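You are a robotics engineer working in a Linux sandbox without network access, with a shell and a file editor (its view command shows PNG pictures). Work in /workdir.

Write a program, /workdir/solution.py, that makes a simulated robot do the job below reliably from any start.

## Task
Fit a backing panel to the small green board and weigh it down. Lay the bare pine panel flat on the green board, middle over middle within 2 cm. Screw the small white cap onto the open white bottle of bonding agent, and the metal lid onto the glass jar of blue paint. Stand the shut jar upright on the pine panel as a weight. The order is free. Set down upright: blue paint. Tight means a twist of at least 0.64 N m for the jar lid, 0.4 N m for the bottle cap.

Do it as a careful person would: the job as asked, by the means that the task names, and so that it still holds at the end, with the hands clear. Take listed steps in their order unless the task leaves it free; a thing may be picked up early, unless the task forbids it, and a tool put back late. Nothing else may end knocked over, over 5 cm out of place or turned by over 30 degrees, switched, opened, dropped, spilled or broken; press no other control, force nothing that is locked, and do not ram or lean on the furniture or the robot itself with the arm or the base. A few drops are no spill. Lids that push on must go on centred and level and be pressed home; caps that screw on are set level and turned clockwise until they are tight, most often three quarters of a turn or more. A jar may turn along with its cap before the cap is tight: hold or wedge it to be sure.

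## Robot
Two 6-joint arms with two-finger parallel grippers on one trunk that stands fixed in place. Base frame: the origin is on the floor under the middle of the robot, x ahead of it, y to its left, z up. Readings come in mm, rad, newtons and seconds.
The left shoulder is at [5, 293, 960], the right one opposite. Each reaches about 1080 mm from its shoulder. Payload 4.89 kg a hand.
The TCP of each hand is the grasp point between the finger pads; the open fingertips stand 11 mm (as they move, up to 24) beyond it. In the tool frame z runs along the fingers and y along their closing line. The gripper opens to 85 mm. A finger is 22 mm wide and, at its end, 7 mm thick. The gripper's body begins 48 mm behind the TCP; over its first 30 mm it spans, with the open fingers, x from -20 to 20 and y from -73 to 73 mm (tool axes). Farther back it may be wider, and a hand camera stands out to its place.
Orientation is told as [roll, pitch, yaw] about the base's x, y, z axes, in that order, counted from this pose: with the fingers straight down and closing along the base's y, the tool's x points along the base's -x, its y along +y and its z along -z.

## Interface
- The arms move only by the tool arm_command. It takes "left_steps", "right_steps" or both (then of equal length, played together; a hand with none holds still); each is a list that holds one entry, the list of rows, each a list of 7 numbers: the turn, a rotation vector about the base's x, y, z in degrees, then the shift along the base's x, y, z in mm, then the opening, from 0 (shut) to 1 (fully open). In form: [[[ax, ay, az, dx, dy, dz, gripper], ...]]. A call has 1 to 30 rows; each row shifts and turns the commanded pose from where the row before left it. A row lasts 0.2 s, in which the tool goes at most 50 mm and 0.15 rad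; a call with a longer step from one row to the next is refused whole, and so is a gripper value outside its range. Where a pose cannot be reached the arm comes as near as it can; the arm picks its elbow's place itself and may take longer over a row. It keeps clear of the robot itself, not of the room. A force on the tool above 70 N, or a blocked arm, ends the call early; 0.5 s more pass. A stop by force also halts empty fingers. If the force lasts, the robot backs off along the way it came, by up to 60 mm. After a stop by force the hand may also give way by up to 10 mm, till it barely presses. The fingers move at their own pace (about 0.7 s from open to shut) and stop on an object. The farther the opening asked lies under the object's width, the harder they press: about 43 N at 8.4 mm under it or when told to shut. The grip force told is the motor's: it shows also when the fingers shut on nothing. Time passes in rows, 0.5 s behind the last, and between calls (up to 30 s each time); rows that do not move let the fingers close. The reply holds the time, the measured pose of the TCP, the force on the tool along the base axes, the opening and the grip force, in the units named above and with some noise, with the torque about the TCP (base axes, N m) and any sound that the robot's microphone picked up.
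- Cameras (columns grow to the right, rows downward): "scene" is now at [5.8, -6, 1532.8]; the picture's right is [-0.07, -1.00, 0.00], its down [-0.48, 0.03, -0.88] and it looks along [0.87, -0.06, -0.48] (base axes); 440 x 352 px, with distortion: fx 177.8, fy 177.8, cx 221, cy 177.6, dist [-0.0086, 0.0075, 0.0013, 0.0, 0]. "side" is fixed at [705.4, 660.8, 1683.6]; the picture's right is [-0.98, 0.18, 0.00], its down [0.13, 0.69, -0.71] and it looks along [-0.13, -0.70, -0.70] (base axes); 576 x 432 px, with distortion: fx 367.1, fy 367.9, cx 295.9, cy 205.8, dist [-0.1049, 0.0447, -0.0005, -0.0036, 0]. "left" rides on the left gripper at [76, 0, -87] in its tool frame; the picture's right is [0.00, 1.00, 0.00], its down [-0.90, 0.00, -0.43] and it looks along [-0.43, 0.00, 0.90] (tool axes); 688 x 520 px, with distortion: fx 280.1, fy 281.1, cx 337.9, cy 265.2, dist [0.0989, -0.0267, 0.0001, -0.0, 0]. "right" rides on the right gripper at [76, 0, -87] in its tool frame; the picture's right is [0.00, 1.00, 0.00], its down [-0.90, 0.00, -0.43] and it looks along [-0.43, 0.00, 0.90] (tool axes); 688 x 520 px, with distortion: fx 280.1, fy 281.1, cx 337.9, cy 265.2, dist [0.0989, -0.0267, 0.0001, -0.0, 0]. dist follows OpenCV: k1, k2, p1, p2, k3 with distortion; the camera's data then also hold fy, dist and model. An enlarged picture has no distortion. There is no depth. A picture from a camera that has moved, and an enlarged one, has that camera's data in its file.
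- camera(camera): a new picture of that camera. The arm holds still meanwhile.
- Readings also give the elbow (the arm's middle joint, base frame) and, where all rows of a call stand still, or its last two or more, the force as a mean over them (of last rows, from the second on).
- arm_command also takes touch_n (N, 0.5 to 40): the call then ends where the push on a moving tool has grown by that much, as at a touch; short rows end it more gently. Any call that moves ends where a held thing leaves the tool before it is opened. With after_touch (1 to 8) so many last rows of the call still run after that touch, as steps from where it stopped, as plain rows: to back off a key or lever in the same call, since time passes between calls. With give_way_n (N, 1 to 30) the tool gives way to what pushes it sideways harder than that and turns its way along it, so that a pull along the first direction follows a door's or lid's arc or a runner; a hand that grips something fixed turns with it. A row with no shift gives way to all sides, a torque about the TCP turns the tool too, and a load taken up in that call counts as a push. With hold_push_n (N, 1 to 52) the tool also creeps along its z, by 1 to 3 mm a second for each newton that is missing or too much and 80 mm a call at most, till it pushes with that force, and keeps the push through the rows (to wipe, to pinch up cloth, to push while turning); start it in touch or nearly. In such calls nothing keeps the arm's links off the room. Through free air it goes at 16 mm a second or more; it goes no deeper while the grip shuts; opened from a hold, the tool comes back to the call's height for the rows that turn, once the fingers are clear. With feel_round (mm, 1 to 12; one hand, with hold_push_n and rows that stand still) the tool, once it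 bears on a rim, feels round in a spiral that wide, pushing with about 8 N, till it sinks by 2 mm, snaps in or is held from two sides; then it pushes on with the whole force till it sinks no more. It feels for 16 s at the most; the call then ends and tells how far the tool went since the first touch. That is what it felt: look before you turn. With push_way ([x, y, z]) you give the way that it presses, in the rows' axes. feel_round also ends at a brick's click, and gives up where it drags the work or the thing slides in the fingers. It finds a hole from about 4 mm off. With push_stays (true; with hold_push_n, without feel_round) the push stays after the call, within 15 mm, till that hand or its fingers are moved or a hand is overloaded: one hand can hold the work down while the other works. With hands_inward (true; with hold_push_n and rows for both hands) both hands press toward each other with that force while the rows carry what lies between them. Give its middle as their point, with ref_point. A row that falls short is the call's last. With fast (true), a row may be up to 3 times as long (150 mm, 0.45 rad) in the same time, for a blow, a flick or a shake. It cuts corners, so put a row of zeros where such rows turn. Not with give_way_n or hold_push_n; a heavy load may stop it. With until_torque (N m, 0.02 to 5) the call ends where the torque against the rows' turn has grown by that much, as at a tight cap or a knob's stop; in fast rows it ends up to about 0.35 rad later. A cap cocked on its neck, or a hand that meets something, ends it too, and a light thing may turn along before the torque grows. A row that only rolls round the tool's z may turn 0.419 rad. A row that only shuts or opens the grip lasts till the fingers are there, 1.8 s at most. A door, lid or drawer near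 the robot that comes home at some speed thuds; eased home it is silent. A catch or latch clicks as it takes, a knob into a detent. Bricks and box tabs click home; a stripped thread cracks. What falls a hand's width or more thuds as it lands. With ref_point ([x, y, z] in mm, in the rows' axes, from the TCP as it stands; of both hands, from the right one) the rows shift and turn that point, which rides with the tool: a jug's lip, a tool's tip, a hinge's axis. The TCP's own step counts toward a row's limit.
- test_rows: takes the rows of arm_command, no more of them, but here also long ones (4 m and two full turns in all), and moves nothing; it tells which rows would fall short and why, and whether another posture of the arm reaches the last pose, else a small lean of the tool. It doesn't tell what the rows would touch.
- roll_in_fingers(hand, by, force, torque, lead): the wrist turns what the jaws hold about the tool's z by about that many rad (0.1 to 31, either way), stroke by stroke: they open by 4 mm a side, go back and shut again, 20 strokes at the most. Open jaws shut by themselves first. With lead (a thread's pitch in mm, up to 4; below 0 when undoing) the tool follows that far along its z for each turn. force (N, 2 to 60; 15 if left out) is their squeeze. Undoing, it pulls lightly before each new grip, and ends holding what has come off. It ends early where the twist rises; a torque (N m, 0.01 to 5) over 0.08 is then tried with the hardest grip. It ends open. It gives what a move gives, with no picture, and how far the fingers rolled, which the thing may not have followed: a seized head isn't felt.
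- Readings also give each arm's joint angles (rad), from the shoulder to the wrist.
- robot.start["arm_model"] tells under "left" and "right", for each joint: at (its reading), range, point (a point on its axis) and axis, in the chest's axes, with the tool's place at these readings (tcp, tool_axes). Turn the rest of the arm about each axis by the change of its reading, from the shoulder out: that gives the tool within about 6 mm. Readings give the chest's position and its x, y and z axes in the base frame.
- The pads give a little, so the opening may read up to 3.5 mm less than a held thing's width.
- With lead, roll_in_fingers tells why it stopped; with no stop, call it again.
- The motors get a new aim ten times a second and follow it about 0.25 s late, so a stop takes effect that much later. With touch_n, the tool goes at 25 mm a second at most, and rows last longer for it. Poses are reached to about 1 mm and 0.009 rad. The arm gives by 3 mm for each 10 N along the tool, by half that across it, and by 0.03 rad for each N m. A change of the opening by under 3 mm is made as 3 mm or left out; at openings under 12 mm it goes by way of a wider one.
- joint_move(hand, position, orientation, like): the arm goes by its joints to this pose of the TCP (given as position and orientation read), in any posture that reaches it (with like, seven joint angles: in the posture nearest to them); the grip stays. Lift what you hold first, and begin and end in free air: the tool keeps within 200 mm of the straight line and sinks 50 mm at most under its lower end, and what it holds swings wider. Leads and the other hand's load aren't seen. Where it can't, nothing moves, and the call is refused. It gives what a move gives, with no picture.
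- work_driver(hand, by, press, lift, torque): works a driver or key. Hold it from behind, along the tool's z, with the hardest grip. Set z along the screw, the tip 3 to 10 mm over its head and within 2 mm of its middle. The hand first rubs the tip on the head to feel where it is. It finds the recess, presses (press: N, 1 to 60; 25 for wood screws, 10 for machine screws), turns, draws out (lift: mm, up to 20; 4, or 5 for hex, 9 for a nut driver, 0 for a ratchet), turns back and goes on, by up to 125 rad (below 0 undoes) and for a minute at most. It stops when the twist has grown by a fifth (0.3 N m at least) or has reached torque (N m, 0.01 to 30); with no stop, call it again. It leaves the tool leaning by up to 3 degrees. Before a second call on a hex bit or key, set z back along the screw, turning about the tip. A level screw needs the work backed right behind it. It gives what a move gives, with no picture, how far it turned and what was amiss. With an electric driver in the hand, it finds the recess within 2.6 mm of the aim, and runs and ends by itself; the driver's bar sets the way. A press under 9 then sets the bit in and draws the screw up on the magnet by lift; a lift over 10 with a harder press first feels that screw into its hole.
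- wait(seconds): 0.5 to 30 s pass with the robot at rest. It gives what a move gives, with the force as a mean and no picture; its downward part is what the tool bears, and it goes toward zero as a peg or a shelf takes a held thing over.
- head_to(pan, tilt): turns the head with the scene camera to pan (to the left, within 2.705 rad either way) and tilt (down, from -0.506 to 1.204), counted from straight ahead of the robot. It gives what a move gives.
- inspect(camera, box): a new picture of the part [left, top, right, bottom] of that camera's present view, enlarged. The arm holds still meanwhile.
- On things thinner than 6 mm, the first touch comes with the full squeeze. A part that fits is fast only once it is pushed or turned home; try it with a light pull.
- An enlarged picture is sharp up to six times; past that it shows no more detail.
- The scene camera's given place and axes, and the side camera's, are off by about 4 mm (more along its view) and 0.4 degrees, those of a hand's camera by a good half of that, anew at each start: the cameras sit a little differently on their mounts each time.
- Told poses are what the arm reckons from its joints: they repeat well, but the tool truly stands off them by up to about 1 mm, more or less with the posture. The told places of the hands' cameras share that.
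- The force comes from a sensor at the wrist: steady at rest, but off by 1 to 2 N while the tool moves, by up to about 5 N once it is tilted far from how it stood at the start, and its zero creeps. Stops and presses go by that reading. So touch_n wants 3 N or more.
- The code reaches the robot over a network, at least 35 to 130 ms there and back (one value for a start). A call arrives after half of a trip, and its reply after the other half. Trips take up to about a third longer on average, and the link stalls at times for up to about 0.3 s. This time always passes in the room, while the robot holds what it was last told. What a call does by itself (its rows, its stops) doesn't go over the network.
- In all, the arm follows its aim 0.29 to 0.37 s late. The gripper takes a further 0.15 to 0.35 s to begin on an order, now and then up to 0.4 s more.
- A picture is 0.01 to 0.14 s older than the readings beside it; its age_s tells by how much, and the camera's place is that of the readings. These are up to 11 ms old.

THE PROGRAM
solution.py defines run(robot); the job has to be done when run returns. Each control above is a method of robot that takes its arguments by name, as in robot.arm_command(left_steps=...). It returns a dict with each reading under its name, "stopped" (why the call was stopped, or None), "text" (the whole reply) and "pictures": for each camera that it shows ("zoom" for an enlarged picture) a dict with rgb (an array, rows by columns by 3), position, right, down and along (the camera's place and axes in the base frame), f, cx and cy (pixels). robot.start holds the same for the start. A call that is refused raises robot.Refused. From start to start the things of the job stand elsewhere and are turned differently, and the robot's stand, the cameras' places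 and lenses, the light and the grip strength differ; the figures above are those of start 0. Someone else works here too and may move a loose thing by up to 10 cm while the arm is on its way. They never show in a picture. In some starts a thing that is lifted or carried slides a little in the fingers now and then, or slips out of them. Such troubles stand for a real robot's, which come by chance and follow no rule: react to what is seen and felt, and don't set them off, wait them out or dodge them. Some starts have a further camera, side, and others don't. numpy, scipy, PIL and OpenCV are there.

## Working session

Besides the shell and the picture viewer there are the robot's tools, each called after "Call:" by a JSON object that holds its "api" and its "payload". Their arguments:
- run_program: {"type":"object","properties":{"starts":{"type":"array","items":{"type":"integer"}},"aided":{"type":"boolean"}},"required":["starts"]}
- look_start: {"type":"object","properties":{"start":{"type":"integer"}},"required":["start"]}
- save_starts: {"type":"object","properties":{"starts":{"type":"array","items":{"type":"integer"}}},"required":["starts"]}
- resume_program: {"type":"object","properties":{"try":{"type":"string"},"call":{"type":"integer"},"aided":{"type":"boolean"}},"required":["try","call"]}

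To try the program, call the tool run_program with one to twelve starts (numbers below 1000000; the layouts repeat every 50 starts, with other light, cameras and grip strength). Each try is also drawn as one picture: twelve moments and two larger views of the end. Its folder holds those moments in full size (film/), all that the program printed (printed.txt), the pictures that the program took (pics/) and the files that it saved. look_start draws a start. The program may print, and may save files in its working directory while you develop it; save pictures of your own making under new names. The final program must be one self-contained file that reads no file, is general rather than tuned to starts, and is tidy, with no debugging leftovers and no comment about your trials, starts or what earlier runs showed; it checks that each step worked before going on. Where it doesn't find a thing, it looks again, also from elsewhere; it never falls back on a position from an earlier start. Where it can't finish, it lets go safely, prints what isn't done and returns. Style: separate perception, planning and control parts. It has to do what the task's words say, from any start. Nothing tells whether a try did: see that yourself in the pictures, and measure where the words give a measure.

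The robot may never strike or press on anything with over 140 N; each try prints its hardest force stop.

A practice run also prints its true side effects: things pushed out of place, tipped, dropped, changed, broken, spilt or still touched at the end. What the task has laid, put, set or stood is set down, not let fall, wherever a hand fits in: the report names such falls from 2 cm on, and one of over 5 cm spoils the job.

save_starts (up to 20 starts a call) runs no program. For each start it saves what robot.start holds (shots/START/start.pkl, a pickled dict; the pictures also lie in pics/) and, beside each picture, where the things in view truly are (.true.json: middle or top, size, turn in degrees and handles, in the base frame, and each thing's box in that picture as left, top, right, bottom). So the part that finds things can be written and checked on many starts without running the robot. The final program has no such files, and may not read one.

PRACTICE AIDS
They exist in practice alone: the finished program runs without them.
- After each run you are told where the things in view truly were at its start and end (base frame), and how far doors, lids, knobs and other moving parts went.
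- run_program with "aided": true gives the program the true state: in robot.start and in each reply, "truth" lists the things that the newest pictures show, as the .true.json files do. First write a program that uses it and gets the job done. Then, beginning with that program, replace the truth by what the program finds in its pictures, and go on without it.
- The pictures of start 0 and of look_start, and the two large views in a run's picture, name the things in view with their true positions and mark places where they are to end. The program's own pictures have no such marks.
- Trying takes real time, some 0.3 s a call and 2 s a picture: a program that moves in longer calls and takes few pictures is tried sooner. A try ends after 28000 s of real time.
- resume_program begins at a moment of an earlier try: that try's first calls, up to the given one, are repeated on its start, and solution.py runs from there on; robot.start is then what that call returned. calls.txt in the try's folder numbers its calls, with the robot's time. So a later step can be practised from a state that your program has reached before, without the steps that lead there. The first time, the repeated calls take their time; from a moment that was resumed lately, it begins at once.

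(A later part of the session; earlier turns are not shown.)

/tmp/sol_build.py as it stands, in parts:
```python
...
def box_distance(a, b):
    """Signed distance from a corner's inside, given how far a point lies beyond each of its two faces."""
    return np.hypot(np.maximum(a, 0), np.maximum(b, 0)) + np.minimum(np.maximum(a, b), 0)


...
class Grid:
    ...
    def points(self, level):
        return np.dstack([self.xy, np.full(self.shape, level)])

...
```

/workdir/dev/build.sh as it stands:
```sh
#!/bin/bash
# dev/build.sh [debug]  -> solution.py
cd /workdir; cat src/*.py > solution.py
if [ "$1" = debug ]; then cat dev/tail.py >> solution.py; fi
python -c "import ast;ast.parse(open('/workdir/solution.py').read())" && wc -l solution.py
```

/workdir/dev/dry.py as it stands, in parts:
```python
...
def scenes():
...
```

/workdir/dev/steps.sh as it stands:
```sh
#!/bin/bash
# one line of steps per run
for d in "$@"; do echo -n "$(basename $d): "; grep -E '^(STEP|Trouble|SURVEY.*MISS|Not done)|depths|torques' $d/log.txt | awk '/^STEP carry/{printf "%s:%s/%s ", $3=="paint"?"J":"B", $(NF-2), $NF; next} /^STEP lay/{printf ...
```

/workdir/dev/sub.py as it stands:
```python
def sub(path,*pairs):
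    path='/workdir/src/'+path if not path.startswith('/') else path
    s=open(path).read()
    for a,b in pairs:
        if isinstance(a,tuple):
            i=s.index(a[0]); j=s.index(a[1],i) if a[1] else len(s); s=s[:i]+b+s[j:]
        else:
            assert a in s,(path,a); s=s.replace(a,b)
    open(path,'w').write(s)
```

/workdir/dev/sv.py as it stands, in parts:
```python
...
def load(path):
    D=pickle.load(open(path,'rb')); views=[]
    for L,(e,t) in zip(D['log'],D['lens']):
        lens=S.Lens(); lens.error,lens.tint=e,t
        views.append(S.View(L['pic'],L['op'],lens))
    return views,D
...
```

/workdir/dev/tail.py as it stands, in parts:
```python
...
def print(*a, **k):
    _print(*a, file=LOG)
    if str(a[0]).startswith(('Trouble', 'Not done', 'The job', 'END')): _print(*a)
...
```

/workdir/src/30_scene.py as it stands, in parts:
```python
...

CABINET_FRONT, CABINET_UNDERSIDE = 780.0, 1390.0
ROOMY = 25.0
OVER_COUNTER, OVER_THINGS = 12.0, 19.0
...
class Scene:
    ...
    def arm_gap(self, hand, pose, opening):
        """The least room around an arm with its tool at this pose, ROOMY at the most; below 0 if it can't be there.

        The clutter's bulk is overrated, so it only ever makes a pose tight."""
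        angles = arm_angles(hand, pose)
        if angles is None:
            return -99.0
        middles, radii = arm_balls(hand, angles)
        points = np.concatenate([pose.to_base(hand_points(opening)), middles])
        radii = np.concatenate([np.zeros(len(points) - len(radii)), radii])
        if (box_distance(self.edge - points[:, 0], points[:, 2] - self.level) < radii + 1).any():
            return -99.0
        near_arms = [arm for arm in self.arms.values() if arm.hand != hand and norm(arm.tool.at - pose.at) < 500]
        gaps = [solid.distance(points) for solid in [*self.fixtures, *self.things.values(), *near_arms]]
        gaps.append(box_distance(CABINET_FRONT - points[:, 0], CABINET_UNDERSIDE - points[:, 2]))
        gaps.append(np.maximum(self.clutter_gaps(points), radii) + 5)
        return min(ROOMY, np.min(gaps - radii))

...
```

Call:
{"api": "run_program", "payload": {"starts": [107,120,228,52,59,71]}}

```text
start 107: the program ran to its end; ended at 529 s after 247 calls; force stops 0; side effects: none; picture: runs/032_start107/film.png
truly, at the start (base frame, mm): pine sample board middle [670.0, -300.0, 994.0], turned 180.0 degrees; green sample board middle [698.0, 242.0, 919.0], turned -8.0 degrees; spare bonding agent bottle middle [708.0, -12.0, 976.0], turned -120.0 degrees; blue paint jar middle [928.0, 5.0, 961.0], turned -30.0 degrees; jar lid middle [630.0, 100.0, 917.0], turned -180.0 degrees
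truly, at the end (base frame, mm): pine sample board middle [699.0, 242.0, 938.0], turned 172.0 degrees; green sample board middle [698.0, 242.0, 919.0], turned -8.0 degrees; spare bonding agent bottle middle [708.0, -13.0, 976.0], turned -120.0 degrees; blue paint jar middle [699.0, 241.0, 999.0], turned -29.0 degrees; wax polish tin lid middle [670.0, -300.0, 983.0], turned 180.0 degrees; jar lid middle [699.0, 241.0, 1047.0], turned -78.0 degrees; sponge middle [658.0, 370.0, 926.0]; wax polish tin middle [670.0, -300.0, 945.0], turned 180.0 degrees
truly, parts that move: desk fan vanes turns from 0 (shut) to 180 (open) degrees: 0 at the start, 0 to 0 on the way, 0 at the end; desk fan speed dial turns from 0 (shut) to 120 (open) degrees: 0 at the start, 0 to 0 on the way, 0 at the end; cleaner spray bottle trigger turns from 0 (shut) to 20 (open) degrees: -0 at the start, -0 to -0 on the way, -0 at the end; top right counter drawer slides from 0 (shut) to 475 (open) mm: 0 at the start, 0 to 0 on the way, 0 at the end; second right counter drawer slides from 0 (shut) to 475 (open) mm: 0 at the start, 0 to 0 on the way, 0 at the end; left counter cupboard door turns from 0 (shut) to 94 (open) degrees: 0 at the start, 0 to 0 on the way, 0 at the end
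The job is done.
END t 528.7 cpu 71

start 120: the program ran to its end; ended at 510 s after 245 calls; force stops 0; side effects: none; picture: runs/032_start120/film.png
truly, at the start (base frame, mm): pine sample board middle [670.0, -250.0, 994.0], turned 180.0 degrees; green sample board middle [702.0, 301.0, 919.0], turned -180.0 degrees; spare bonding agent bottle middle [682.0, -124.0, 976.0], turned -32.0 degrees; blue paint jar middle [941.0, 74.0, 961.0], turned -149.0 degrees; wax polish tin middle [670.0, -250.0, 945.0], turned 180.0 degrees
truly, at the end (base frame, mm): pine sample board middle [653.0, 303.0, 938.0], turned -179.0 degrees; green sample board middle [652.0, 303.0, 919.0], turned -179.0 degrees; spare bonding agent bottle middle [682.0, -123.0, 976.0], turned -34.0 degrees; blue paint jar middle [654.0, 303.0, 999.0], turned -151.0 degrees; jar lid middle [654.0, 303.0, 1047.0], turned -79.0 degrees; sponge middle [658.0, 420.0, 926.0]; wax polish tin lid middle [670.0, -250.0, 983.0], turned 180.0 degrees; wax polish tin middle [670.0, -250.0, 945.0], turned 180.0 degrees
truly, parts that move: desk fan vanes turns from 0 (shut) to 180 (open) degrees: 0 at the start, 0 to 0 on the way, 0 at the end; desk fan speed dial turns from 0 (shut) to 120 (open) degrees: 0 at the start, 0 to 0 on the way, 0 at the end; cleaner spray bottle trigger turns from 0 (shut) to 20 (open) degrees: -0 at the start, -0 to -0 on the way, -0 at the end; top right counter drawer slides from 0 (shut) to 475 (open) mm: 0 at the start, 0 to 0 on the way, 0 at the end; second right counter drawer slides from 0 (shut) to 475 (open) mm: 0 at the start, 0 to 0 on the way, 0 at the end; left counter cupboard door turns from 0 (shut) to 94 (open) degrees: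 0 at the start, 0 to 0 on the way, 0 at the end
The job is done.
END t 509.8 cpu 61

start 228: the program ran to its end; ended at 636 s after 301 calls; force stops 0; side effects: none; picture: runs/032_start228/film.png
truly, at the start (base frame, mm): pine sample board middle [670.0, -200.0, 994.0], turned 180.0 degrees; green sample board middle [743.0, 268.0, 919.0], turned -91.0 degrees; spare bonding agent bottle middle [725.0, 71.0, 976.0], turned -102.0 degrees; blue paint jar middle [900.0, 34.0, 961.0], turned -31.0 degrees; jar lid middle [630.0, 200.0, 917.0], turned -180.0 degrees
truly, at the end (base frame, mm): pine sample board middle [743.0, 269.0, 938.0], turned 88.0 degrees; green sample board middle [743.0, 268.0, 919.0], turned -91.0 degrees; spare bonding agent bottle middle [724.0, 72.0, 976.0], turned -105.0 degrees; blue paint jar middle [744.0, 269.0, 999.0], turned -34.0 degrees; sponge middle [658.0, 470.0, 926.0]; jar lid middle [744.0, 269.0, 1047.0], turned -84.0 degrees; wax polish tin lid middle [670.0, -200.0, 983.0], turned -180.0 degrees
truly, parts that move: desk fan vanes turns from 0 (shut) to 180 (open) degrees: 0 at the start, 0 to 0 on the way, 0 at the end; desk fan speed dial turns from 0 (shut) to 120 (open) degrees: 0 at the start, 0 to 0 on the way, 0 at the end; top right counter drawer slides from 0 (shut) to 475 (open) mm: 0 at the start, 0 to 0 on the way, 0 at the end; cleaner spray bottle trigger turns from 0 (shut) to 20 (open) degrees: -0 at the start, -0 to -0 on the way, -0 at the end; second right counter drawer slides from 0 (shut) to 475 (open) mm: 0 at the start, 0 to 0 on the way, 0 at the end; left counter cupboard door turns from 0 (shut) to 94 (open) degrees: 0 at the start, 0 to 0 on the way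, 0 at the end
The job is done.
END t 635.9 cpu 85

start 52: the program ran to its end; ended at 500 s after 231 calls; force stops 0; side effects: none; picture: runs/032_start52/film.png
truly, at the start (base frame, mm): pine sample board middle [670.0, -200.0, 994.0], turned 180.0 degrees; green sample board middle [629.0, 314.0, 919.0], turned -172.0 degrees; spare bonding agent bottle middle [746.0, 146.0, 976.0], turned 164.0 degrees; blue paint jar middle [879.0, 48.0, 961.0], turned 77.0 degrees; jar lid middle [630.0, 200.0, 917.0], turned -180.0 degrees; sponge middle [658.0, 470.0, 926.0]
truly, at the end (base frame, mm): pine sample board middle [630.0, 315.0, 938.0], turned -172.0 degrees; green sample board middle [629.0, 314.0, 919.0], turned -172.0 degrees; spare bonding agent bottle middle [747.0, 147.0, 976.0], turned 165.0 degrees; blue paint jar middle [631.0, 314.0, 999.0], turned 79.0 degrees; jar lid middle [631.0, 314.0, 1047.0], turned -78.0 degrees; sponge middle [658.0, 470.0, 926.0]; wax polish tin lid middle [670.0, -200.0, 983.0], turned 180.0 degrees
truly, parts that move: desk fan vanes turns from 0 (shut) to 180 (open) degrees: 0 at the start, 0 to 0 on the way, 0 at the end; desk fan speed dial turns from 0 (shut) to 120 (open) degrees: 0 at the start, 0 to 0 on the way, 0 at the end; top right counter drawer slides from 0 (shut) to 475 (open) mm: 0 at the start, 0 to 0 on the way, 0 at the end; cleaner spray bottle trigger turns from 0 (shut) to 20 (open) degrees: -0 at the start, -0 to -0 on the way, -0 at the end; second right counter drawer slides from 0 (shut) to 475 (open) mm: 0 at the start, 0 to 0 on the way, 0 at the end; left counter cupboard door turns from 0 (shut) to 94 (open) degrees: 0 at the start, 0 to 0 on the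 way, 0 at the end
The job is done.
END t 500.1 cpu 63

start 59: the program ran to its end; ended at 559 s after 241 calls; force stops 0; side effects: none; picture: runs/032_start59/film.png
truly, at the start (base frame, mm): pine sample board middle [670.0, -250.0, 994.0], turned 180.0 degrees; green sample board middle [697.0, 280.0, 919.0], turned 10.0 degrees; spare bonding agent bottle middle [932.0, -70.0, 976.0], turned -57.0 degrees; blue paint jar middle [908.0, 51.0, 961.0], turned 130.0 degrees; jar lid middle [630.0, 150.0, 917.0], turned -180.0 degrees; sponge middle [658.0, 420.0, 926.0]; wax polish tin middle [670.0, -250.0, 945.0], turned 180.0 degrees; bottle cap middle [650.0, -50.0, 918.0], turned -180.0 degrees; grey mixing cup middle [858.0, 270.0, 948.0], turned 180.0 degrees
truly, at the end (base frame, mm): pine sample board middle [645.0, 274.0, 938.0], turned -170.0 degrees; green sample board middle [646.0, 273.0, 919.0], turned 11.0 degrees; spare bonding agent bottle middle [934.0, -70.0, 976.0], turned -54.0 degrees; blue paint jar middle [646.0, 272.0, 999.0], turned 132.0 degrees; jar lid middle [646.0, 272.0, 1047.0], turned -81.0 degrees; sponge middle [658.0, 420.0, 926.0]; wax polish tin lid middle [670.0, -250.0, 983.0], turned 180.0 degrees; wax polish tin middle [670.0, -250.0, 945.0], turned 180.0 degrees
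truly, parts that move: desk fan vanes turns from 0 (shut) to 180 (open) degrees: 0 at the start, 0 to 0 on the way, 0 at the end; desk fan speed dial turns from 0 (shut) to 120 (open) degrees: 0 at the start, 0 to 0 on the way, 0 at the end; cleaner spray bottle trigger turns from 0 (shut) to 20 (open) degrees: -0 at the start, -0 to -0 on the way, -0 at the end; top right counter drawer slides from 0 (shut) to 475 (open) mm: 0 at the start, 0 to 0 on the way, 0 at the end; second right counter drawer slides from 0 (shut) to 475 (open) mm: 0 at the start, 0 to 0 on the way, 0 at the end; left counter cupboard door turns from 0 (shut) to 94 (open) degrees: 0 at the start, 0 to 0 on the way, 0 at the end
The job is done.
END t 559.1 cpu 66

start 71: the program ran to its end; ended at 523 s after 243 calls; force stops 0; side effects: none; picture: runs/032_start71/film.png
truly, at the start (base frame, mm): pine sample board middle [670.0, -200.0, 994.0], turned 180.0 degrees; green sample board middle [650.0, 350.0, 919.0], turned 180.0 degrees; spare bonding agent bottle middle [869.0, -144.0, 976.0], turned -3.0 degrees; blue paint jar middle [736.0, -78.0, 961.0], turned 65.0 degrees; wax polish tin middle [670.0, -200.0, 945.0], turned 180.0 degrees
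truly, at the end (base frame, mm): pine sample board middle [650.0, 349.0, 938.0], turned 180.0 degrees; green sample board middle [650.0, 350.0, 919.0], turned 180.0 degrees; spare bonding agent bottle middle [871.0, -145.0, 976.0], turned -4.0 degrees; blue paint jar middle [651.0, 349.0, 999.0], turned 63.0 degrees; jar lid middle [651.0, 349.0, 1047.0], turned -81.0 degrees; sponge middle [658.0, 470.0, 926.0]; wax polish tin lid middle [670.0, -200.0, 983.0], turned 180.0 degrees
truly, parts that move: desk fan vanes turns from 0 (shut) to 180 (open) degrees: 0 at the start, 0 to 0 on the way, 0 at the end; desk fan speed dial turns from 0 (shut) to 120 (open) degrees: 0 at the start, 0 to 0 on the way, 0 at the end; top right counter drawer slides from 0 (shut) to 475 (open) mm: 0 at the start, 0 to 0 on the way, 0 at the end; cleaner spray bottle trigger turns from 0 (shut) to 20 (open) degrees: -0 at the start, -0 to -0 on the way, -0 at the end; second right counter drawer slides from 0 (shut) to 475 (open) mm: 0 at the start, 0 to 0 on the way, 0 at the end; left counter cupboard door turns from 0 (shut) to 94 (open) degrees: 0 at the start, 0 to 0 on the way, 0 at the end
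The job is done.
END t 523.1 cpu 63
```

```bash
cd /workdir; dev/steps.sh runs/032*; grep -c leant runs/032*/log.txt; cat /tmp/dry2.txt; rm -rf src_bak4; cp -r src src_bak4; cat src/20_view.py src/21_calib.py
```

```text
032_start107: lay J:right/30 shut (8.4>11.2 0.92) J:left/0 B:left/15 shut (6.6>10.9 0.57) B:left/0  feel=0
032_start120: lay J:left/30 shut (8.3>11.2 0.9) J:left/0 B:right/0 shut (6.6>11.8 0.57) B:right/0  feel=0
032_start228: J:left/30 shut (8.7>11.8 0.93) B:right/15 shut (6.5>11.3 0.57) J:left/15 lay lay J:left/15 B:left/0  feel=1
032_start52: lay J:left/30 shut (8.5>11.3 0.9) J:left/0 B:left/15 shut (6.4>11.3 0.57) B:right/15  feel=0
032_start59: lay J:left/30 shut (8.3>11.3 0.99) J:left/0 B:right/45 shut (6.3>11.1 0.59) B:left/30  feel=0
032_start71: lay J:right/15 shut (8.2>11.5 0.95) J:left/0 B:left/45 shut (6.3>11.2 0.59) B:left/30  feel=1
runs/032_start107/log.txt:0
runs/032_start120/log.txt:0
runs/032_start228/log.txt:0
runs/032_start52/log.txt:0
runs/032_start59/log.txt:0
runs/032_start71/log.txt:0
28 12 [bottle cap [608.  11.]] jar shut tle shut jar via lay0 jar tle   12
28 13 [jar lid [600. 283.]] jar shut tle shut tle via lay0 jar tle   13
28 14 [paint jar [956.  66.]] jar shut tle shut jar via lay0 jar tle   14
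28 15 [jar lid [652. 162.]] jar shut tle shut jar via lay0 jar tle   30
28 16 [green board [724. 311.]] jar shut tle shut jar via lay0 jar tle   13
28 17 [green board [743. 310.]] jar shut tle shut jar via lay0 jar tle   13
Counter({'ok': 174, 'odd': 6})
# ======================================================================================================
# Perception: pictures and their geometry
# ======================================================================================================

TOOL_FROM_CAMERA = Pose(np.array([0.0, 30.7, 111.5]), np.array([[0, 1, 0], [-0.903, 0, -0.43], [-0.43, 0, 0.903]]))


class Lens:
    """What is measured about one hand's camera: the error of its mount (shift, turn) and its tint on grey."""

    def __init__(self):
        self.error = np.zeros(6)
        self.tint = np.zeros(2)


def peak_offset(before, peak, after):
    """Where a parabola through three evenly spaced values peaks, in steps from the middle one."""
    return np.clip(0.5 * (after - before) / np.maximum(2 * peak - before - after, 1e-9), -1, 1)


def blur(image, sigma):
    return cv2.GaussianBlur(image, (0, 0), sigma)


def ramp(value, zero, one):
    return np.clip((value - zero) / (one - zero), 0, 1)


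class View:
    """One picture of a hand's camera."""

    def __init__(self, picture, opening, lens):
        self.rgb = np.asarray(picture["rgb"], np.float32)
        self.opening, self.lens = opening, lens
        axes = np.column_stack([picture["right"], picture["down"], picture["along"]])
        self.told = Pose(np.asarray(picture["position"], float), turn(turn_vector(axes)))
        self.tool = self.told.carrying(TOOL_FROM_CAMERA)
        self.focal = np.array([picture["f"], picture.get("fy", picture["f"])])
        self.centre = np.array([picture["cx"], picture["cy"]])
        self.dist = np.asarray(picture.get("dist", np.zeros(5)), float)
        self.clear = np.ones(self.rgb.shape[:2], np.float32)
        for box in hand_boxes(opening)[:11]:
            corners = np.maximum(box_corners(box + [[-2], [2]]), [-np.inf, -np.inf, -75])
            outline = cv2.convexHull(self.project(self.tool.to_base(corners)).astype(np.int32))
            cv2.fillConvexPoly(self.clear, outline, 0.0)

    @property
    def camera(self):
        return self.told.carrying(Pose(self.lens.error[:3], turn(self.lens.error[3:])))

    def project(self, points):
        local = self.camera.to_local(points)
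        flat = np.clip(local[..., :2] / np.maximum(local[..., 2:], 1e-3), -1.4, 1.4)
        x, y = flat[..., 0], flat[..., 1]
        k1, k2, p1, p2, k3 = self.dist
        r2 = x * x + y * y
        gain = 1 + r2 * (k1 + r2 * (k2 + r2 * k3))
        bent = np.stack([x * gain + 2 * p1 * x * y + p2 * (r2 + 2 * x * x),
                         y * gain + p1 * (r2 + 2 * y * y) + 2 * p2 * x * y], -1)
        return bent * self.focal + self.centre

    def on_level(self, sights, level):
        """Where lines of sight, given in the camera's axes, meet a level plane."""
        camera = self.camera
        rays = sights @ camera.axes.T
        return camera.at + rays * ((level - camera.at[2]) / rays[..., 2:])

    @staticmethod
    def sample(image, pixels):
        """Values of a picture-sized array at pixels of any shape; zero outside of the picture."""
        flat = pixels.reshape(-1, 2).astype(np.float32)
        padded = np.pad(flat, ((0, 256 - len(flat) % 256), (0, 0))).reshape(-1, 256, 2)
        values = cv2.remap(image, padded, None, cv2.INTER_LINEAR)
        return values.reshape(-1, *image.shape[2:])[:len(flat)].reshape(pixels.shape[:-1] + image.shape[2:])

    def sees(self, pixels):
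        return self.sample(self.clear, pixels) > 0.99

    @cached_property
    def light(self):
        return np.log(self.rgb.mean(2) + 8)

    @cached_property
    def hue(self):
        """Red and blue against green, as logarithms."""
        channels = np.log(blur(self.rgb, 1.0) + 8)
        return channels[..., ::2] - channels[..., 1:2]

    @cached_property
    def edge_ways(self):
        """Which way the picture's edges run: cosine and sine of twice their normal's angle, faded where weak."""
        colours = np.log(blur(self.rgb, 0.7) + 8)
        dx, dy = (cv2.Sobel(colours, -1, *order, scale=0.125) for order in ((1, 0), (0, 1)))
        xx, yy, xy = (blur((a * b).mean(2), 1.0) for a, b in ((dx, dx), (dy, dy), (dx, dy)))
        return np.dstack([xx - yy, 2 * xy]) / (xx + yy + 0.025 ** 2)[..., None]

    def runs_along(self, pixels, normals):
        """Near 1 where the picture has an edge with this normal, near 0 on random or empty ground."""
        twice = np.stack([normals[..., 0] ** 2 - normals[..., 1] ** 2, 2 * normals[..., 0] * normals[..., 1]], -1)
        return (self.sample(self.edge_ways, pixels) * twice).sum(-1)

    def across(self, points, tangents):
        """Pixels of points on edges, and the unit directions across these edges in the picture."""
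        pixels = self.project(points)
        along = self.project(points + 0.5 * tangents) - pixels
        along /= np.linalg.norm(along, axis=-1, keepdims=True) + 1e-9
        return pixels, np.stack([-along[..., 1], along[..., 0]], -1)

    def nearest_edges(self, points, tangents, reach):
        """For points on a model's edges: the strongest edge within reach (pixels), its normal and contrast."""
        pixels, normals = self.across(points, tangents)
        steps = np.arange(-reach - 1, reach + 1.01, 0.5)
        lines = pixels[:, None] + normals[:, None] * steps[:, None]
        sideways = normals[:, None, ::-1] * [1, -1]
        profile = sum(self.sample(self.rgb, lines + k * sideways) for k in (-1, 0, 1)) / 3
        slope = np.linalg.norm(profile[:, 2:] - profile[:, :-2], axis=2)
        best = 1 + (slope * (1 - 0.5 * (steps[1:-1] / (reach + 1)) ** 2))[:, 1:-1].argmax(1)
        before, peak, after = (slope[np.arange(len(best)), best + k] for k in (-1, 0, 1))
        offset = steps[1 + best] + 0.5 * peak_offset(before, peak, after)
        contrast = peak / (profile.mean((1, 2)) + 10) * (peak >= np.maximum(before, after))
        return pixels + normals * offset[:, None], normals, contrast


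class Grid:
    """Square cells over the part of the counter that the arms can reach."""
    LOW, HIGH = np.array([480.0, -760.0]), np.array([1100.0, 640.0])

    def __init__(self, cell):
        self.cell = cell
        xs, ys = (np.arange(a, b, cell) for a, b in zip(self.LOW, self.HIGH))
        self.xy = np.stack(np.meshgrid(xs, ys, indexing="ij"), -1)
        self.shape = self.xy.shape[:2]

    def points(self, level):
        return np.dstack([self.xy, np.full(self.shape, level)])

    def index(self, xy):
        cells = np.rint((np.asarray(xy)[..., :2] - self.LOW) / self.cell).astype(int)
        return tuple(np.moveaxis(np.clip(cells, 0, np.array(self.shape) - 1), -1, 0))


# ======================================================================================================
# Perception: the counter's grain gives its height, the cameras' errors and the places where it is bare
# ======================================================================================================

GRAIN_GRID = Grid(1.5)
WORKTOP_HEIGHT = 910.0


def grain(view, level):
    """The fine pattern of the picture, laid out on a level plane, and where the view shows that plane."""
    pixels = view.project(GRAIN_GRID.points(level))
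    grey = view.sample(view.light, pixels)
    seen = cv2.erode(view.sees(pixels).astype(np.uint8), np.ones((7, 7))) > 0
    return np.clip(blur(grey, 0.8) - blur(grey, 2.5), -0.04, 0.04) * seen, seen


def grain_matches(views, level):
    """Lines of sight to the same patches of counter: (first view, second view, sights in each)."""
    half, search = 18, 12
    laid = [grain(view, level) for view in views]
    rows, columns = GRAIN_GRID.shape
    matches = []
    for a, b in itertools.combinations(range(len(views)), 2):
        shared = cv2.erode((laid[a][1] & laid[b][1]).astype(np.uint8), np.ones((2 * half, 2 * half)))
        wide = np.pad(laid[b][0], search)
        pairs = []
        for i, j in itertools.product(range(half, rows - half, 30), range(half, columns - half, 30)):
            if not shared[i, j]:
                continue
            fit = cv2.matchTemplate(wide[i - half:i + half + 2 * search, j - half:j + half + 2 * search],
                                    laid[a][0][i - half:i + half, j - half:j + half], cv2.TM_CCOEFF_NORMED)
            di, dj = np.unravel_index(fit.argmax(), fit.shape)
            if fit[di, dj] > 0.45 and 0 < di < 2 * search and 0 < dj < 2 * search:
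                shift = np.array([di + peak_offset(*fit[di - 1:di + 2, dj]), dj + peak_offset(*fit[di, dj - 1:dj + 2])])
                here = GRAIN_GRID.xy[i, j]
                pairs.append([[*here, level], [*(here + (shift - search) * GRAIN_GRID.cell), level]])
        if len(pairs) >= 4:
            pairs = np.array(pairs)
            matches.append((views[a], views[b],
                            views[a].camera.to_local(pairs[:, 0]), views[b].camera.to_local(pairs[:, 1])))
    return matches


def pad_edges(view):
    """Points and tangents of the finger pads' edges that stand dark against the scene."""
    tip = finger_reach(view.opening)
    points, tangents = [], []
    for y in (view.opening / 2, -view.opening / 2):
        points += [(x, y, tip) for x in np.linspace(-8, 7, 8)] + [(-11, y, tip - z) for z in np.linspace(4, 33, 12)]
        tangents += [(1, 0, 0)] * 8 + [(0, 0, 1)] * 12
    return view.tool.to_base(points), np.array(tangents) @ view.tool.axes.T


def calibrate(views, lenses):
    """Set the lenses so that all views agree on the counter and on their own fingers; return the counter's level."""
    matches = grain_matches(views, WORKTOP_HEIGHT)
    if sum(len(match[2]) for match in matches) < 60:
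        raise Trouble("the cameras' pictures do not agree on the counter")
    pads = [pad_edges(view) for view in views]

    def errors(values):
        for lens, own in zip(lenses, values[1:].reshape(-1, 6)):
            lens.error = own / [1, 1, 1, 500, 500, 500]
        level = WORKTOP_HEIGHT + values[0]
        on_counter = [(a.on_level(sight_a, level) - b.on_level(sight_b, level))[:, :2].ravel() / 1.5
                      for a, b, sight_a, sight_b in matches]
        on_pads = [((view.project(points) - found) * normals).sum(1) * (contrast > 0.15) / 0.3
                   for view, (points, _), (found, normals, contrast) in zip(views, pads, marks)]
        return np.concatenate(on_counter + on_pads + [values[1:] / 2])

    values = np.zeros(1 + 6 * len(lenses))
    for reach in (14, 5, 2.5):
        marks = [view.nearest_edges(*pad, reach) for view, pad in zip(views, pads)]
        values = optimize.least_squares(errors, values, loss="soft_l1").x
        errors(values)
    level = WORKTOP_HEIGHT + values[0]
    for lens in lenses:
        hues = [view.sample(view.hue, view.project(view.on_level(sights, level)))
                for a, b, *both in matches for view, sights in zip((a, b), both) if view.lens is lens]
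        lens.tint = np.median(np.concatenate(hues), 0)
    return level
```

View /workdir/runs/032_start228/film.png

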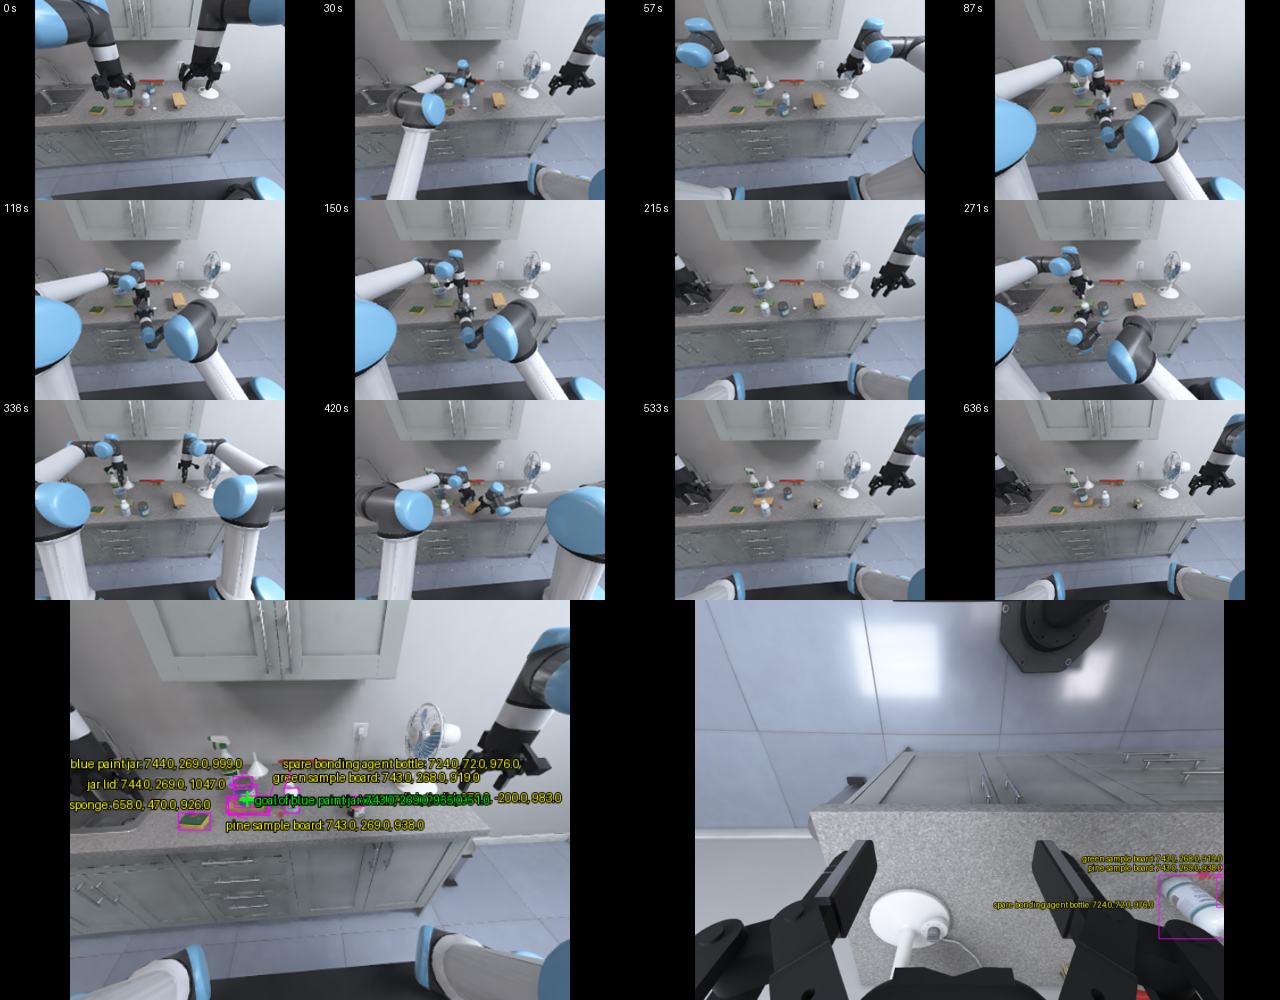

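```bash
cd /workdir/dev; python - <<'E'
from sub import sub
sub('30_scene.py',
('CABINET_FRONT, CABINET_UNDERSIDE = 780.0, 1390.0\n','CABINET_SETBACK, CABINET_RISE = 240.0, 480.0    # the wall cabinet\'s lower front edge, from that of the counter\n'),
('box_distance(CABINET_FRONT - points[:, 0], CABINET_UNDERSIDE - points[:, 2])','box_distance(self.edge + CABINET_SETBACK - points[:, 0], self.level + CABINET_RISE - points[:, 2])'))
E
cd ..; dev/build.sh debug; awk 'length>120' src/*.py | wc -l; awk '{print length}' src/*.py | sort -n | tail -1; python - <<'E'
import pickle
SC=pickle.load(open('/tmp/scenes.pkl','rb'))
print([(k,round(v[0],1),v[3]) for k,v in SC.items()])
E
```

```text
1998 solution.py
14
125
[(2, np.float64(908.8), np.float64(540.0)), (5, np.float64(910.9), np.float64(538.5)), (9, np.float64(910.1), np.float64(538.5)), (14, np.float64(910.8), np.float64(538.5)), (15, np.float64(910.2), np.float64(541.5)), (16, np.float64(910.9), np.float64(538.5)), (17, np.float64(909.0), np.float64(540.0)), (18, np.float64(910.1), np.float64(537.0)), (19, np.float64(911.3), np.float64(540.0)), (0, np.float64(911.1), np.float64(538.5)), (1, np.float64(910.4), np.float64(538.5)), (3, np.float64(910.2), np.float64(538.5)), (4, np.float64(910.7), np.float64(537.0)), (6, np.float64(911.3), np.float64(538.5)), (20, np.float64(910.5), np.float64(538.5)), (21, np.float64(909.1), np.float64(535.5)), (22, np.float64(910.0), np.float64(538.5)), (23, np.float64(909.5), np.float64(538.5)), (24, np.float64(911.2), np.float64(538.5)), (25, np.float64(910.5), np.float64(538.5)), (26, np.float64(910.6), np.float64(538.5)), (27, np.float64(910.8), np.float64(540.0)), (28, np.float64(910.6), np.float64(538.5)), (29, np.float64(909.9), np.float64(537.0)), (7, np.float64(911.5), np.float64(540.0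)), (8, np.float64(910.2), np.float64(538.5)), (10, np.float64(909.4), np.float64(538.5)), (11, np.float64(910.4), np.float64(538.5)), (12, np.float64(911.1), np.float64(541.5)), (13, np.float64(910.8), np.float64(538.5))]
```

Call:
{"api": "run_program", "payload": {"starts": [30,31,32,33,34,35,36,37]}}

```text
start 30: the program ran to its end; ended at 449 s after 201 calls; force stops 0; side effects: none; picture: runs/033_start30/film.png
truly, at the start (base frame, mm): pine sample board middle [670.0, -200.0, 994.0], turned 180.0 degrees; green sample board middle [643.0, 299.0, 919.0], turned 0.0 degrees; spare bonding agent bottle middle [564.0, 20.0, 976.0], turned -100.0 degrees; blue paint jar middle [909.0, -60.0, 961.0], turned -42.0 degrees
truly, at the end (base frame, mm): pine sample board middle [702.0, 307.0, 938.0], turned -178.0 degrees; green sample board middle [701.0, 307.0, 919.0], turned 2.0 degrees; spare bonding agent bottle middle [564.0, 19.0, 976.0], turned -100.0 degrees; blue paint jar middle [702.0, 307.0, 999.0], turned -45.0 degrees; jar lid middle [702.0, 307.0, 1047.0], turned -73.0 degrees; sponge middle [658.0, 470.0, 926.0]; wax polish tin lid middle [670.0, -200.0, 983.0], turned 180.0 degrees
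truly, parts that move: desk fan vanes turns from 0 (shut) to 180 (open) degrees: 0 at the start, 0 to 0 on the way, 0 at the end; desk fan speed dial turns from 0 (shut) to 120 (open) degrees: 0 at the start, 0 to 0 on the way, 0 at the end; top right counter drawer slides from 0 (shut) to 475 (open) mm: 0 at the start, 0 to 0 on the way, 0 at the end; cleaner spray bottle trigger turns from 0 (shut) to 20 (open) degrees: -0 at the start, -0 to -0 on the way, -0 at the end; second right counter drawer slides from 0 (shut) to 475 (open) mm: 0 at the start, 0 to 0 on the way, 0 at the end; left counter cupboard door turns from 0 (shut) to 94 (open) degrees: 0 at the start, 0 to 0 on the way, 0 at the end
The job is done.
END t 448.9 cpu 51

start 31: the program ran to its end; ended at 562 s after 263 calls; force stops 0; side effects: none; picture: runs/033_start31/film.png
truly, at the start (base frame, mm): pine sample board middle [670.0, -250.0, 994.0], turned 180.0 degrees; green sample board middle [674.0, 266.0, 919.0], turned 172.0 degrees; spare bonding agent bottle middle [883.0, -206.0, 976.0], turned -16.0 degrees; blue paint jar middle [879.0, 126.0, 961.0], turned 125.0 degrees; jar lid middle [630.0, 150.0, 917.0], turned -180.0 degrees; bottle cap middle [650.0, -50.0, 918.0], turned -180.0 degrees; sponge middle [658.0, 420.0, 926.0]
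truly, at the end (base frame, mm): pine sample board middle [675.0, 267.0, 938.0], turned 172.0 degrees; green sample board middle [674.0, 266.0, 919.0], turned 172.0 degrees; spare bonding agent bottle middle [884.0, -207.0, 976.0], turned -20.0 degrees; blue paint jar middle [675.0, 267.0, 999.0], turned 124.0 degrees; jar lid middle [675.0, 267.0, 1047.0], turned -79.0 degrees; sponge middle [658.0, 420.0, 926.0]; wax polish tin lid middle [670.0, -250.0, 983.0], turned -180.0 degrees; wax polish tin middle [670.0, -250.0, 945.0], turned -180.0 degrees
truly, parts that move: desk fan vanes turns from 0 (shut) to 180 (open) degrees: 0 at the start, 0 to 0 on the way, 0 at the end; desk fan speed dial turns from 0 (shut) to 120 (open) degrees: 0 at the start, 0 to 0 on the way, 0 at the end; cleaner spray bottle trigger turns from 0 (shut) to 20 (open) degrees: -0 at the start, -0 to -0 on the way, -0 at the end; top right counter drawer slides from 0 (shut) to 475 (open) mm: 0 at the start, 0 to 0 on the way, 0 at the end; second right counter drawer slides from 0 (shut) to 475 (open) mm: 0 at the start, 0 to 0 on the way, 0 at the end; left counter cupboard door turns from 0 (shut) to 94 (open) degrees: 0 at the start, 0 to 0 on the way, 0 at the end
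Trouble: stopped in row 8 (right hand): the held thing left the tool; the commanded pose is now the measured one
The job is done.
END t 562.4 cpu 74

start 32: the program ran to its end; ended at 548 s after 249 calls; force stops 0; side effects: none; picture: runs/033_start32/film.png
truly, at the start (base frame, mm): pine sample board middle [670.0, -250.0, 994.0], turned 180.0 degrees; green sample board middle [695.0, 261.0, 919.0], turned -5.0 degrees; spare bonding agent bottle middle [957.0, -76.0, 976.0], turned 65.0 degrees; blue paint jar middle [896.0, 61.0, 961.0], turned 96.0 degrees; jar lid middle [630.0, 150.0, 917.0], turned -180.0 degrees; wax polish tin middle [670.0, -250.0, 945.0], turned 180.0 degrees; bottle cap middle [650.0, -50.0, 918.0], turned -180.0 degrees
truly, at the end (base frame, mm): pine sample board middle [660.0, 297.0, 938.0], turned 175.0 degrees; green sample board middle [658.0, 297.0, 919.0], turned -4.0 degrees; spare bonding agent bottle middle [957.0, -75.0, 976.0], turned 65.0 degrees; blue paint jar middle [660.0, 297.0, 999.0], turned 97.0 degrees; jar lid middle [660.0, 297.0, 1047.0], turned -74.0 degrees; sponge middle [658.0, 420.0, 926.0]; wax polish tin lid middle [670.0, -250.0, 983.0], turned 180.0 degrees; wax polish tin middle [670.0, -250.0, 945.0], turned 180.0 degrees
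truly, parts that move: desk fan vanes turns from 0 (shut) to 180 (open) degrees: 0 at the start, 0 to 0 on the way, 0 at the end; desk fan speed dial turns from 0 (shut) to 120 (open) degrees: 0 at the start, 0 to 0 on the way, 0 at the end; cleaner spray bottle trigger turns from 0 (shut) to 20 (open) degrees: -0 at the start, -0 to -0 on the way, -0 at the end; top right counter drawer slides from 0 (shut) to 475 (open) mm: 0 at the start, 0 to 0 on the way, 0 at the end; second right counter drawer slides from 0 (shut) to 475 (open) mm: 0 at the start, 0 to 0 on the way, 0 at the end; left counter cupboard door turns from 0 (shut) to 94 (open) degrees: 0 at the start, 0 to 0 on the way, 0 at the end
The job is done.
END t 548.2 cpu 65

start 33: the program ran to its end; ended at 585 s after 271 calls; force stops 0; side effects: none; picture: runs/033_start33/film.png
truly, at the start (base frame, mm): pine sample board middle [670.0, -250.0, 994.0], turned 180.0 degrees; green sample board middle [650.0, 300.0, 919.0], turned -180.0 degrees; spare bonding agent bottle middle [837.0, -173.0, 976.0], turned -152.0 degrees; blue paint jar middle [803.0, 68.0, 961.0], turned -38.0 degrees; jar lid middle [630.0, 150.0, 917.0], turned -180.0 degrees
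truly, at the end (base frame, mm): pine sample board middle [716.0, 271.0, 938.0], turned -179.0 degrees; green sample board middle [714.0, 271.0, 919.0], turned -179.0 degrees; spare bonding agent bottle middle [838.0, -174.0, 976.0], turned -158.0 degrees; blue paint jar middle [717.0, 271.0, 999.0], turned -37.0 degrees; jar lid middle [717.0, 271.0, 1047.0], turned -77.0 degrees; sponge middle [658.0, 420.0, 926.0]; wax polish tin lid middle [670.0, -250.0, 983.0], turned 180.0 degrees; wax polish tin middle [670.0, -250.0, 945.0], turned 180.0 degrees
truly, parts that move: desk fan vanes turns from 0 (shut) to 180 (open) degrees: 0 at the start, 0 to 0 on the way, 0 at the end; desk fan speed dial turns from 0 (shut) to 120 (open) degrees: 0 at the start, 0 to 0 on the way, 0 at the end; cleaner spray bottle trigger turns from 0 (shut) to 20 (open) degrees: -0 at the start, -0 to -0 on the way, -0 at the end; top right counter drawer slides from 0 (shut) to 475 (open) mm: 0 at the start, 0 to 0 on the way, 0 at the end; second right counter drawer slides from 0 (shut) to 475 (open) mm: 0 at the start, 0 to 0 on the way, 0 at the end; left counter cupboard door turns from 0 (shut) to 94 (open) degrees: 0 at the start, 0 to 0 on the way, 0 at the end
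Trouble: stopped in row 9 (right hand): the held thing left the tool; the commanded pose is now the measured one
The job is done.
END t 584.9 cpu 78

start 34: the program ran to its end; ended at 523 s after 239 calls; force stops 0; side effects: none; picture: runs/033_start34/film.png
truly, at the start (base frame, mm): pine sample board middle [670.0, -200.0, 994.0], turned 180.0 degrees; green sample board middle [677.0, 334.0, 919.0], turned 166.0 degrees; spare bonding agent bottle middle [941.0, -208.0, 976.0], turned -11.0 degrees; blue paint jar middle [838.0, 175.0, 961.0], turned 7.0 degrees; wax polish tin middle [670.0, -200.0, 945.0], turned 180.0 degrees; jar lid middle [630.0, 200.0, 917.0], turned 180.0 degrees; bottle cap middle [650.0, 0.0, 918.0], turned 180.0 degrees
truly, at the end (base frame, mm): pine sample board middle [678.0, 336.0, 938.0], turned 166.0 degrees; green sample board middle [677.0, 334.0, 919.0], turned 166.0 degrees; spare bonding agent bottle middle [943.0, -208.0, 976.0], turned -13.0 degrees; blue paint jar middle [671.0, 342.0, 999.0], turned 17.0 degrees; jar lid middle [671.0, 342.0, 1047.0], turned -64.0 degrees; sponge middle [658.0, 470.0, 926.0]; wax polish tin lid middle [670.0, -200.0, 983.0], turned 180.0 degrees
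truly, parts that move: desk fan vanes turns from 0 (shut) to 180 (open) degrees: 0 at the start, 0 to 0 on the way, 0 at the end; desk fan speed dial turns from 0 (shut) to 120 (open) degrees: 0 at the start, 0 to 0 on the way, 0 at the end; top right counter drawer slides from 0 (shut) to 475 (open) mm: 0 at the start, 0 to 0 on the way, 0 at the end; cleaner spray bottle trigger turns from 0 (shut) to 20 (open) degrees: -0 at the start, -0 to -0 on the way, -0 at the end; second right counter drawer slides from 0 (shut) to 475 (open) mm: 0 at the start, 0 to 0 on the way, 0 at the end; left counter cupboard door turns from 0 (shut) to 94 (open) degrees: 0 at the start, 0 to 0 on the way, 0 at the end
The job is done.
END t 523.4 cpu 67

start 35: the program ran to its end; ended at 560 s after 244 calls; force stops 0; side effects: none; picture: runs/033_start35/film.png
truly, at the start (base frame, mm): pine sample board middle [670.0, -250.0, 994.0], turned 180.0 degrees; green sample board middle [650.0, 300.0, 919.0], turned -180.0 degrees; spare bonding agent bottle middle [958.0, -171.0, 976.0], turned -19.0 degrees; blue paint jar middle [716.0, -151.0, 961.0], turned -179.0 degrees; jar lid middle [630.0, 150.0, 917.0], turned -180.0 degrees; bottle cap middle [650.0, -50.0, 918.0], turned -180.0 degrees
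truly, at the end (base frame, mm): pine sample board middle [651.0, 299.0, 938.0], turned -180.0 degrees; green sample board middle [650.0, 300.0, 919.0], turned 180.0 degrees; spare bonding agent bottle middle [959.0, -171.0, 976.0], turned -19.0 degrees; blue paint jar middle [652.0, 298.0, 999.0], turned 176.0 degrees; jar lid middle [652.0, 298.0, 1047.0], turned -89.0 degrees; sponge middle [658.0, 420.0, 926.0]; wax polish tin lid middle [670.0, -250.0, 983.0], turned -180.0 degrees; wax polish tin middle [670.0, -250.0, 945.0], turned -180.0 degrees
truly, parts that move: desk fan vanes turns from 0 (shut) to 180 (open) degrees: 0 at the start, 0 to 0 on the way, 0 at the end; desk fan speed dial turns from 0 (shut) to 120 (open) degrees: 0 at the start, 0 to 0 on the way, 0 at the end; cleaner spray bottle trigger turns from 0 (shut) to 20 (open) degrees: -0 at the start, -0 to -0 on the way, -0 at the end; top right counter drawer slides from 0 (shut) to 475 (open) mm: 0 at the start, 0 to 0 on the way, 0 at the end; second right counter drawer slides from 0 (shut) to 475 (open) mm: 0 at the start, 0 to 0 on the way, 0 at the end; left counter cupboard door turns from 0 (shut) to 94 (open) degrees: 0 at the start, 0 to 0 on the way, 0 at the end
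The job is done.
END t 559.6 cpu 65

start 36: the program ran to its end; ended at 514 s after 237 calls; force stops 0; side effects: none; picture: runs/033_start36/film.png
truly, at the start (base frame, mm): pine sample board middle [670.0, -200.0, 994.0], turned 180.0 degrees; green sample board middle [614.0, 335.0, 919.0], turned -16.0 degrees; spare bonding agent bottle middle [869.0, -247.0, 976.0], turned -46.0 degrees; blue paint jar middle [939.0, -22.0, 961.0], turned 28.0 degrees; wax polish tin middle [670.0, -200.0, 945.0], turned 180.0 degrees; bottle cap middle [650.0, 0.0, 918.0], turned 180.0 degrees
truly, at the end (base frame, mm): pine sample board middle [615.0, 335.0, 938.0], turned 164.0 degrees; green sample board middle [614.0, 335.0, 919.0], turned -16.0 degrees; spare bonding agent bottle middle [869.0, -247.0, 976.0], turned -46.0 degrees; blue paint jar middle [616.0, 335.0, 999.0], turned 25.0 degrees; jar lid middle [616.0, 335.0, 1047.0], turned -81.0 degrees; sponge middle [658.0, 470.0, 926.0]; wax polish tin lid middle [670.0, -200.0, 983.0], turned 180.0 degrees
truly, parts that move: desk fan vanes turns from 0 (shut) to 180 (open) degrees: 0 at the start, 0 to 0 on the way, 0 at the end; desk fan speed dial turns from 0 (shut) to 120 (open) degrees: 0 at the start, 0 to 0 on the way, 0 at the end; top right counter drawer slides from 0 (shut) to 475 (open) mm: 0 at the start, 0 to 0 on the way, 0 at the end; cleaner spray bottle trigger turns from 0 (shut) to 20 (open) degrees: -0 at the start, -0 to -0 on the way, -0 at the end; second right counter drawer slides from 0 (shut) to 475 (open) mm: 0 at the start, 0 to 0 on the way, 0 at the end; left counter cupboard door turns from 0 (shut) to 94 (open) degrees: 0 at the start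, 0 to 0 on the way, 0 at the end
The job is done.
END t 514.4 cpu 65

start 37: the program ran to its end; ended at 542 s after 250 calls; force stops 0; side effects: none; picture: runs/033_start37/film.png
truly, at the start (base frame, mm): pine sample board middle [670.0, -300.0, 994.0], turned 180.0 degrees; green sample board middle [640.0, 233.0, 919.0], turned -163.0 degrees; spare bonding agent bottle middle [826.0, -321.0, 976.0], turned -147.0 degrees; blue paint jar middle [904.0, -8.0, 961.0], turned -154.0 degrees; jar lid middle [630.0, 100.0, 917.0], turned 180.0 degrees; wax polish tin middle [670.0, -300.0, 945.0], turned 180.0 degrees; bottle cap middle [650.0, -100.0, 918.0], turned 180.0 degrees; sponge middle [658.0, 370.0, 926.0]
truly, at the end (base frame, mm): pine sample board middle [641.0, 230.0, 938.0], turned -163.0 degrees; green sample board middle [640.0, 233.0, 919.0], turned -163.0 degrees; spare bonding agent bottle middle [827.0, -323.0, 976.0], turned -146.0 degrees; blue paint jar middle [642.0, 230.0, 999.0], turned -157.0 degrees; jar lid middle [642.0, 230.0, 1047.0], turned -84.0 degrees; wax polish tin lid middle [670.0, -300.0, 983.0], turned 180.0 degrees; sponge middle [658.0, 370.0, 926.0]; wax polish tin middle [670.0, -300.0, 945.0], turned 180.0 degrees
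truly, parts that move: desk fan vanes turns from 0 (shut) to 180 (open) degrees: 0 at the start, 0 to 0 on the way, 0 at the end; desk fan speed dial turns from 0 (shut) to 120 (open) degrees: 0 at the start, 0 to 0 on the way, 0 at the end; cleaner spray bottle trigger turns from 0 (shut) to 20 (open) degrees: -0 at the start, -0 to -0 on the way, -0 at the end; top right counter drawer slides from 0 (shut) to 475 (open) mm: 0 at the start, 0 to 0 on the way, 0 at the end; second right counter drawer slides from 0 (shut) to 475 (open) mm: 0 at the start, 0 to 0 on the way, 0 at the end; left counter cupboard door turns from 0 (shut) to 94 (open) degrees: 0 at the start, 0 to 0 on the way, 0 at the end
The job is done.
END t 542.2 cpu 66
```

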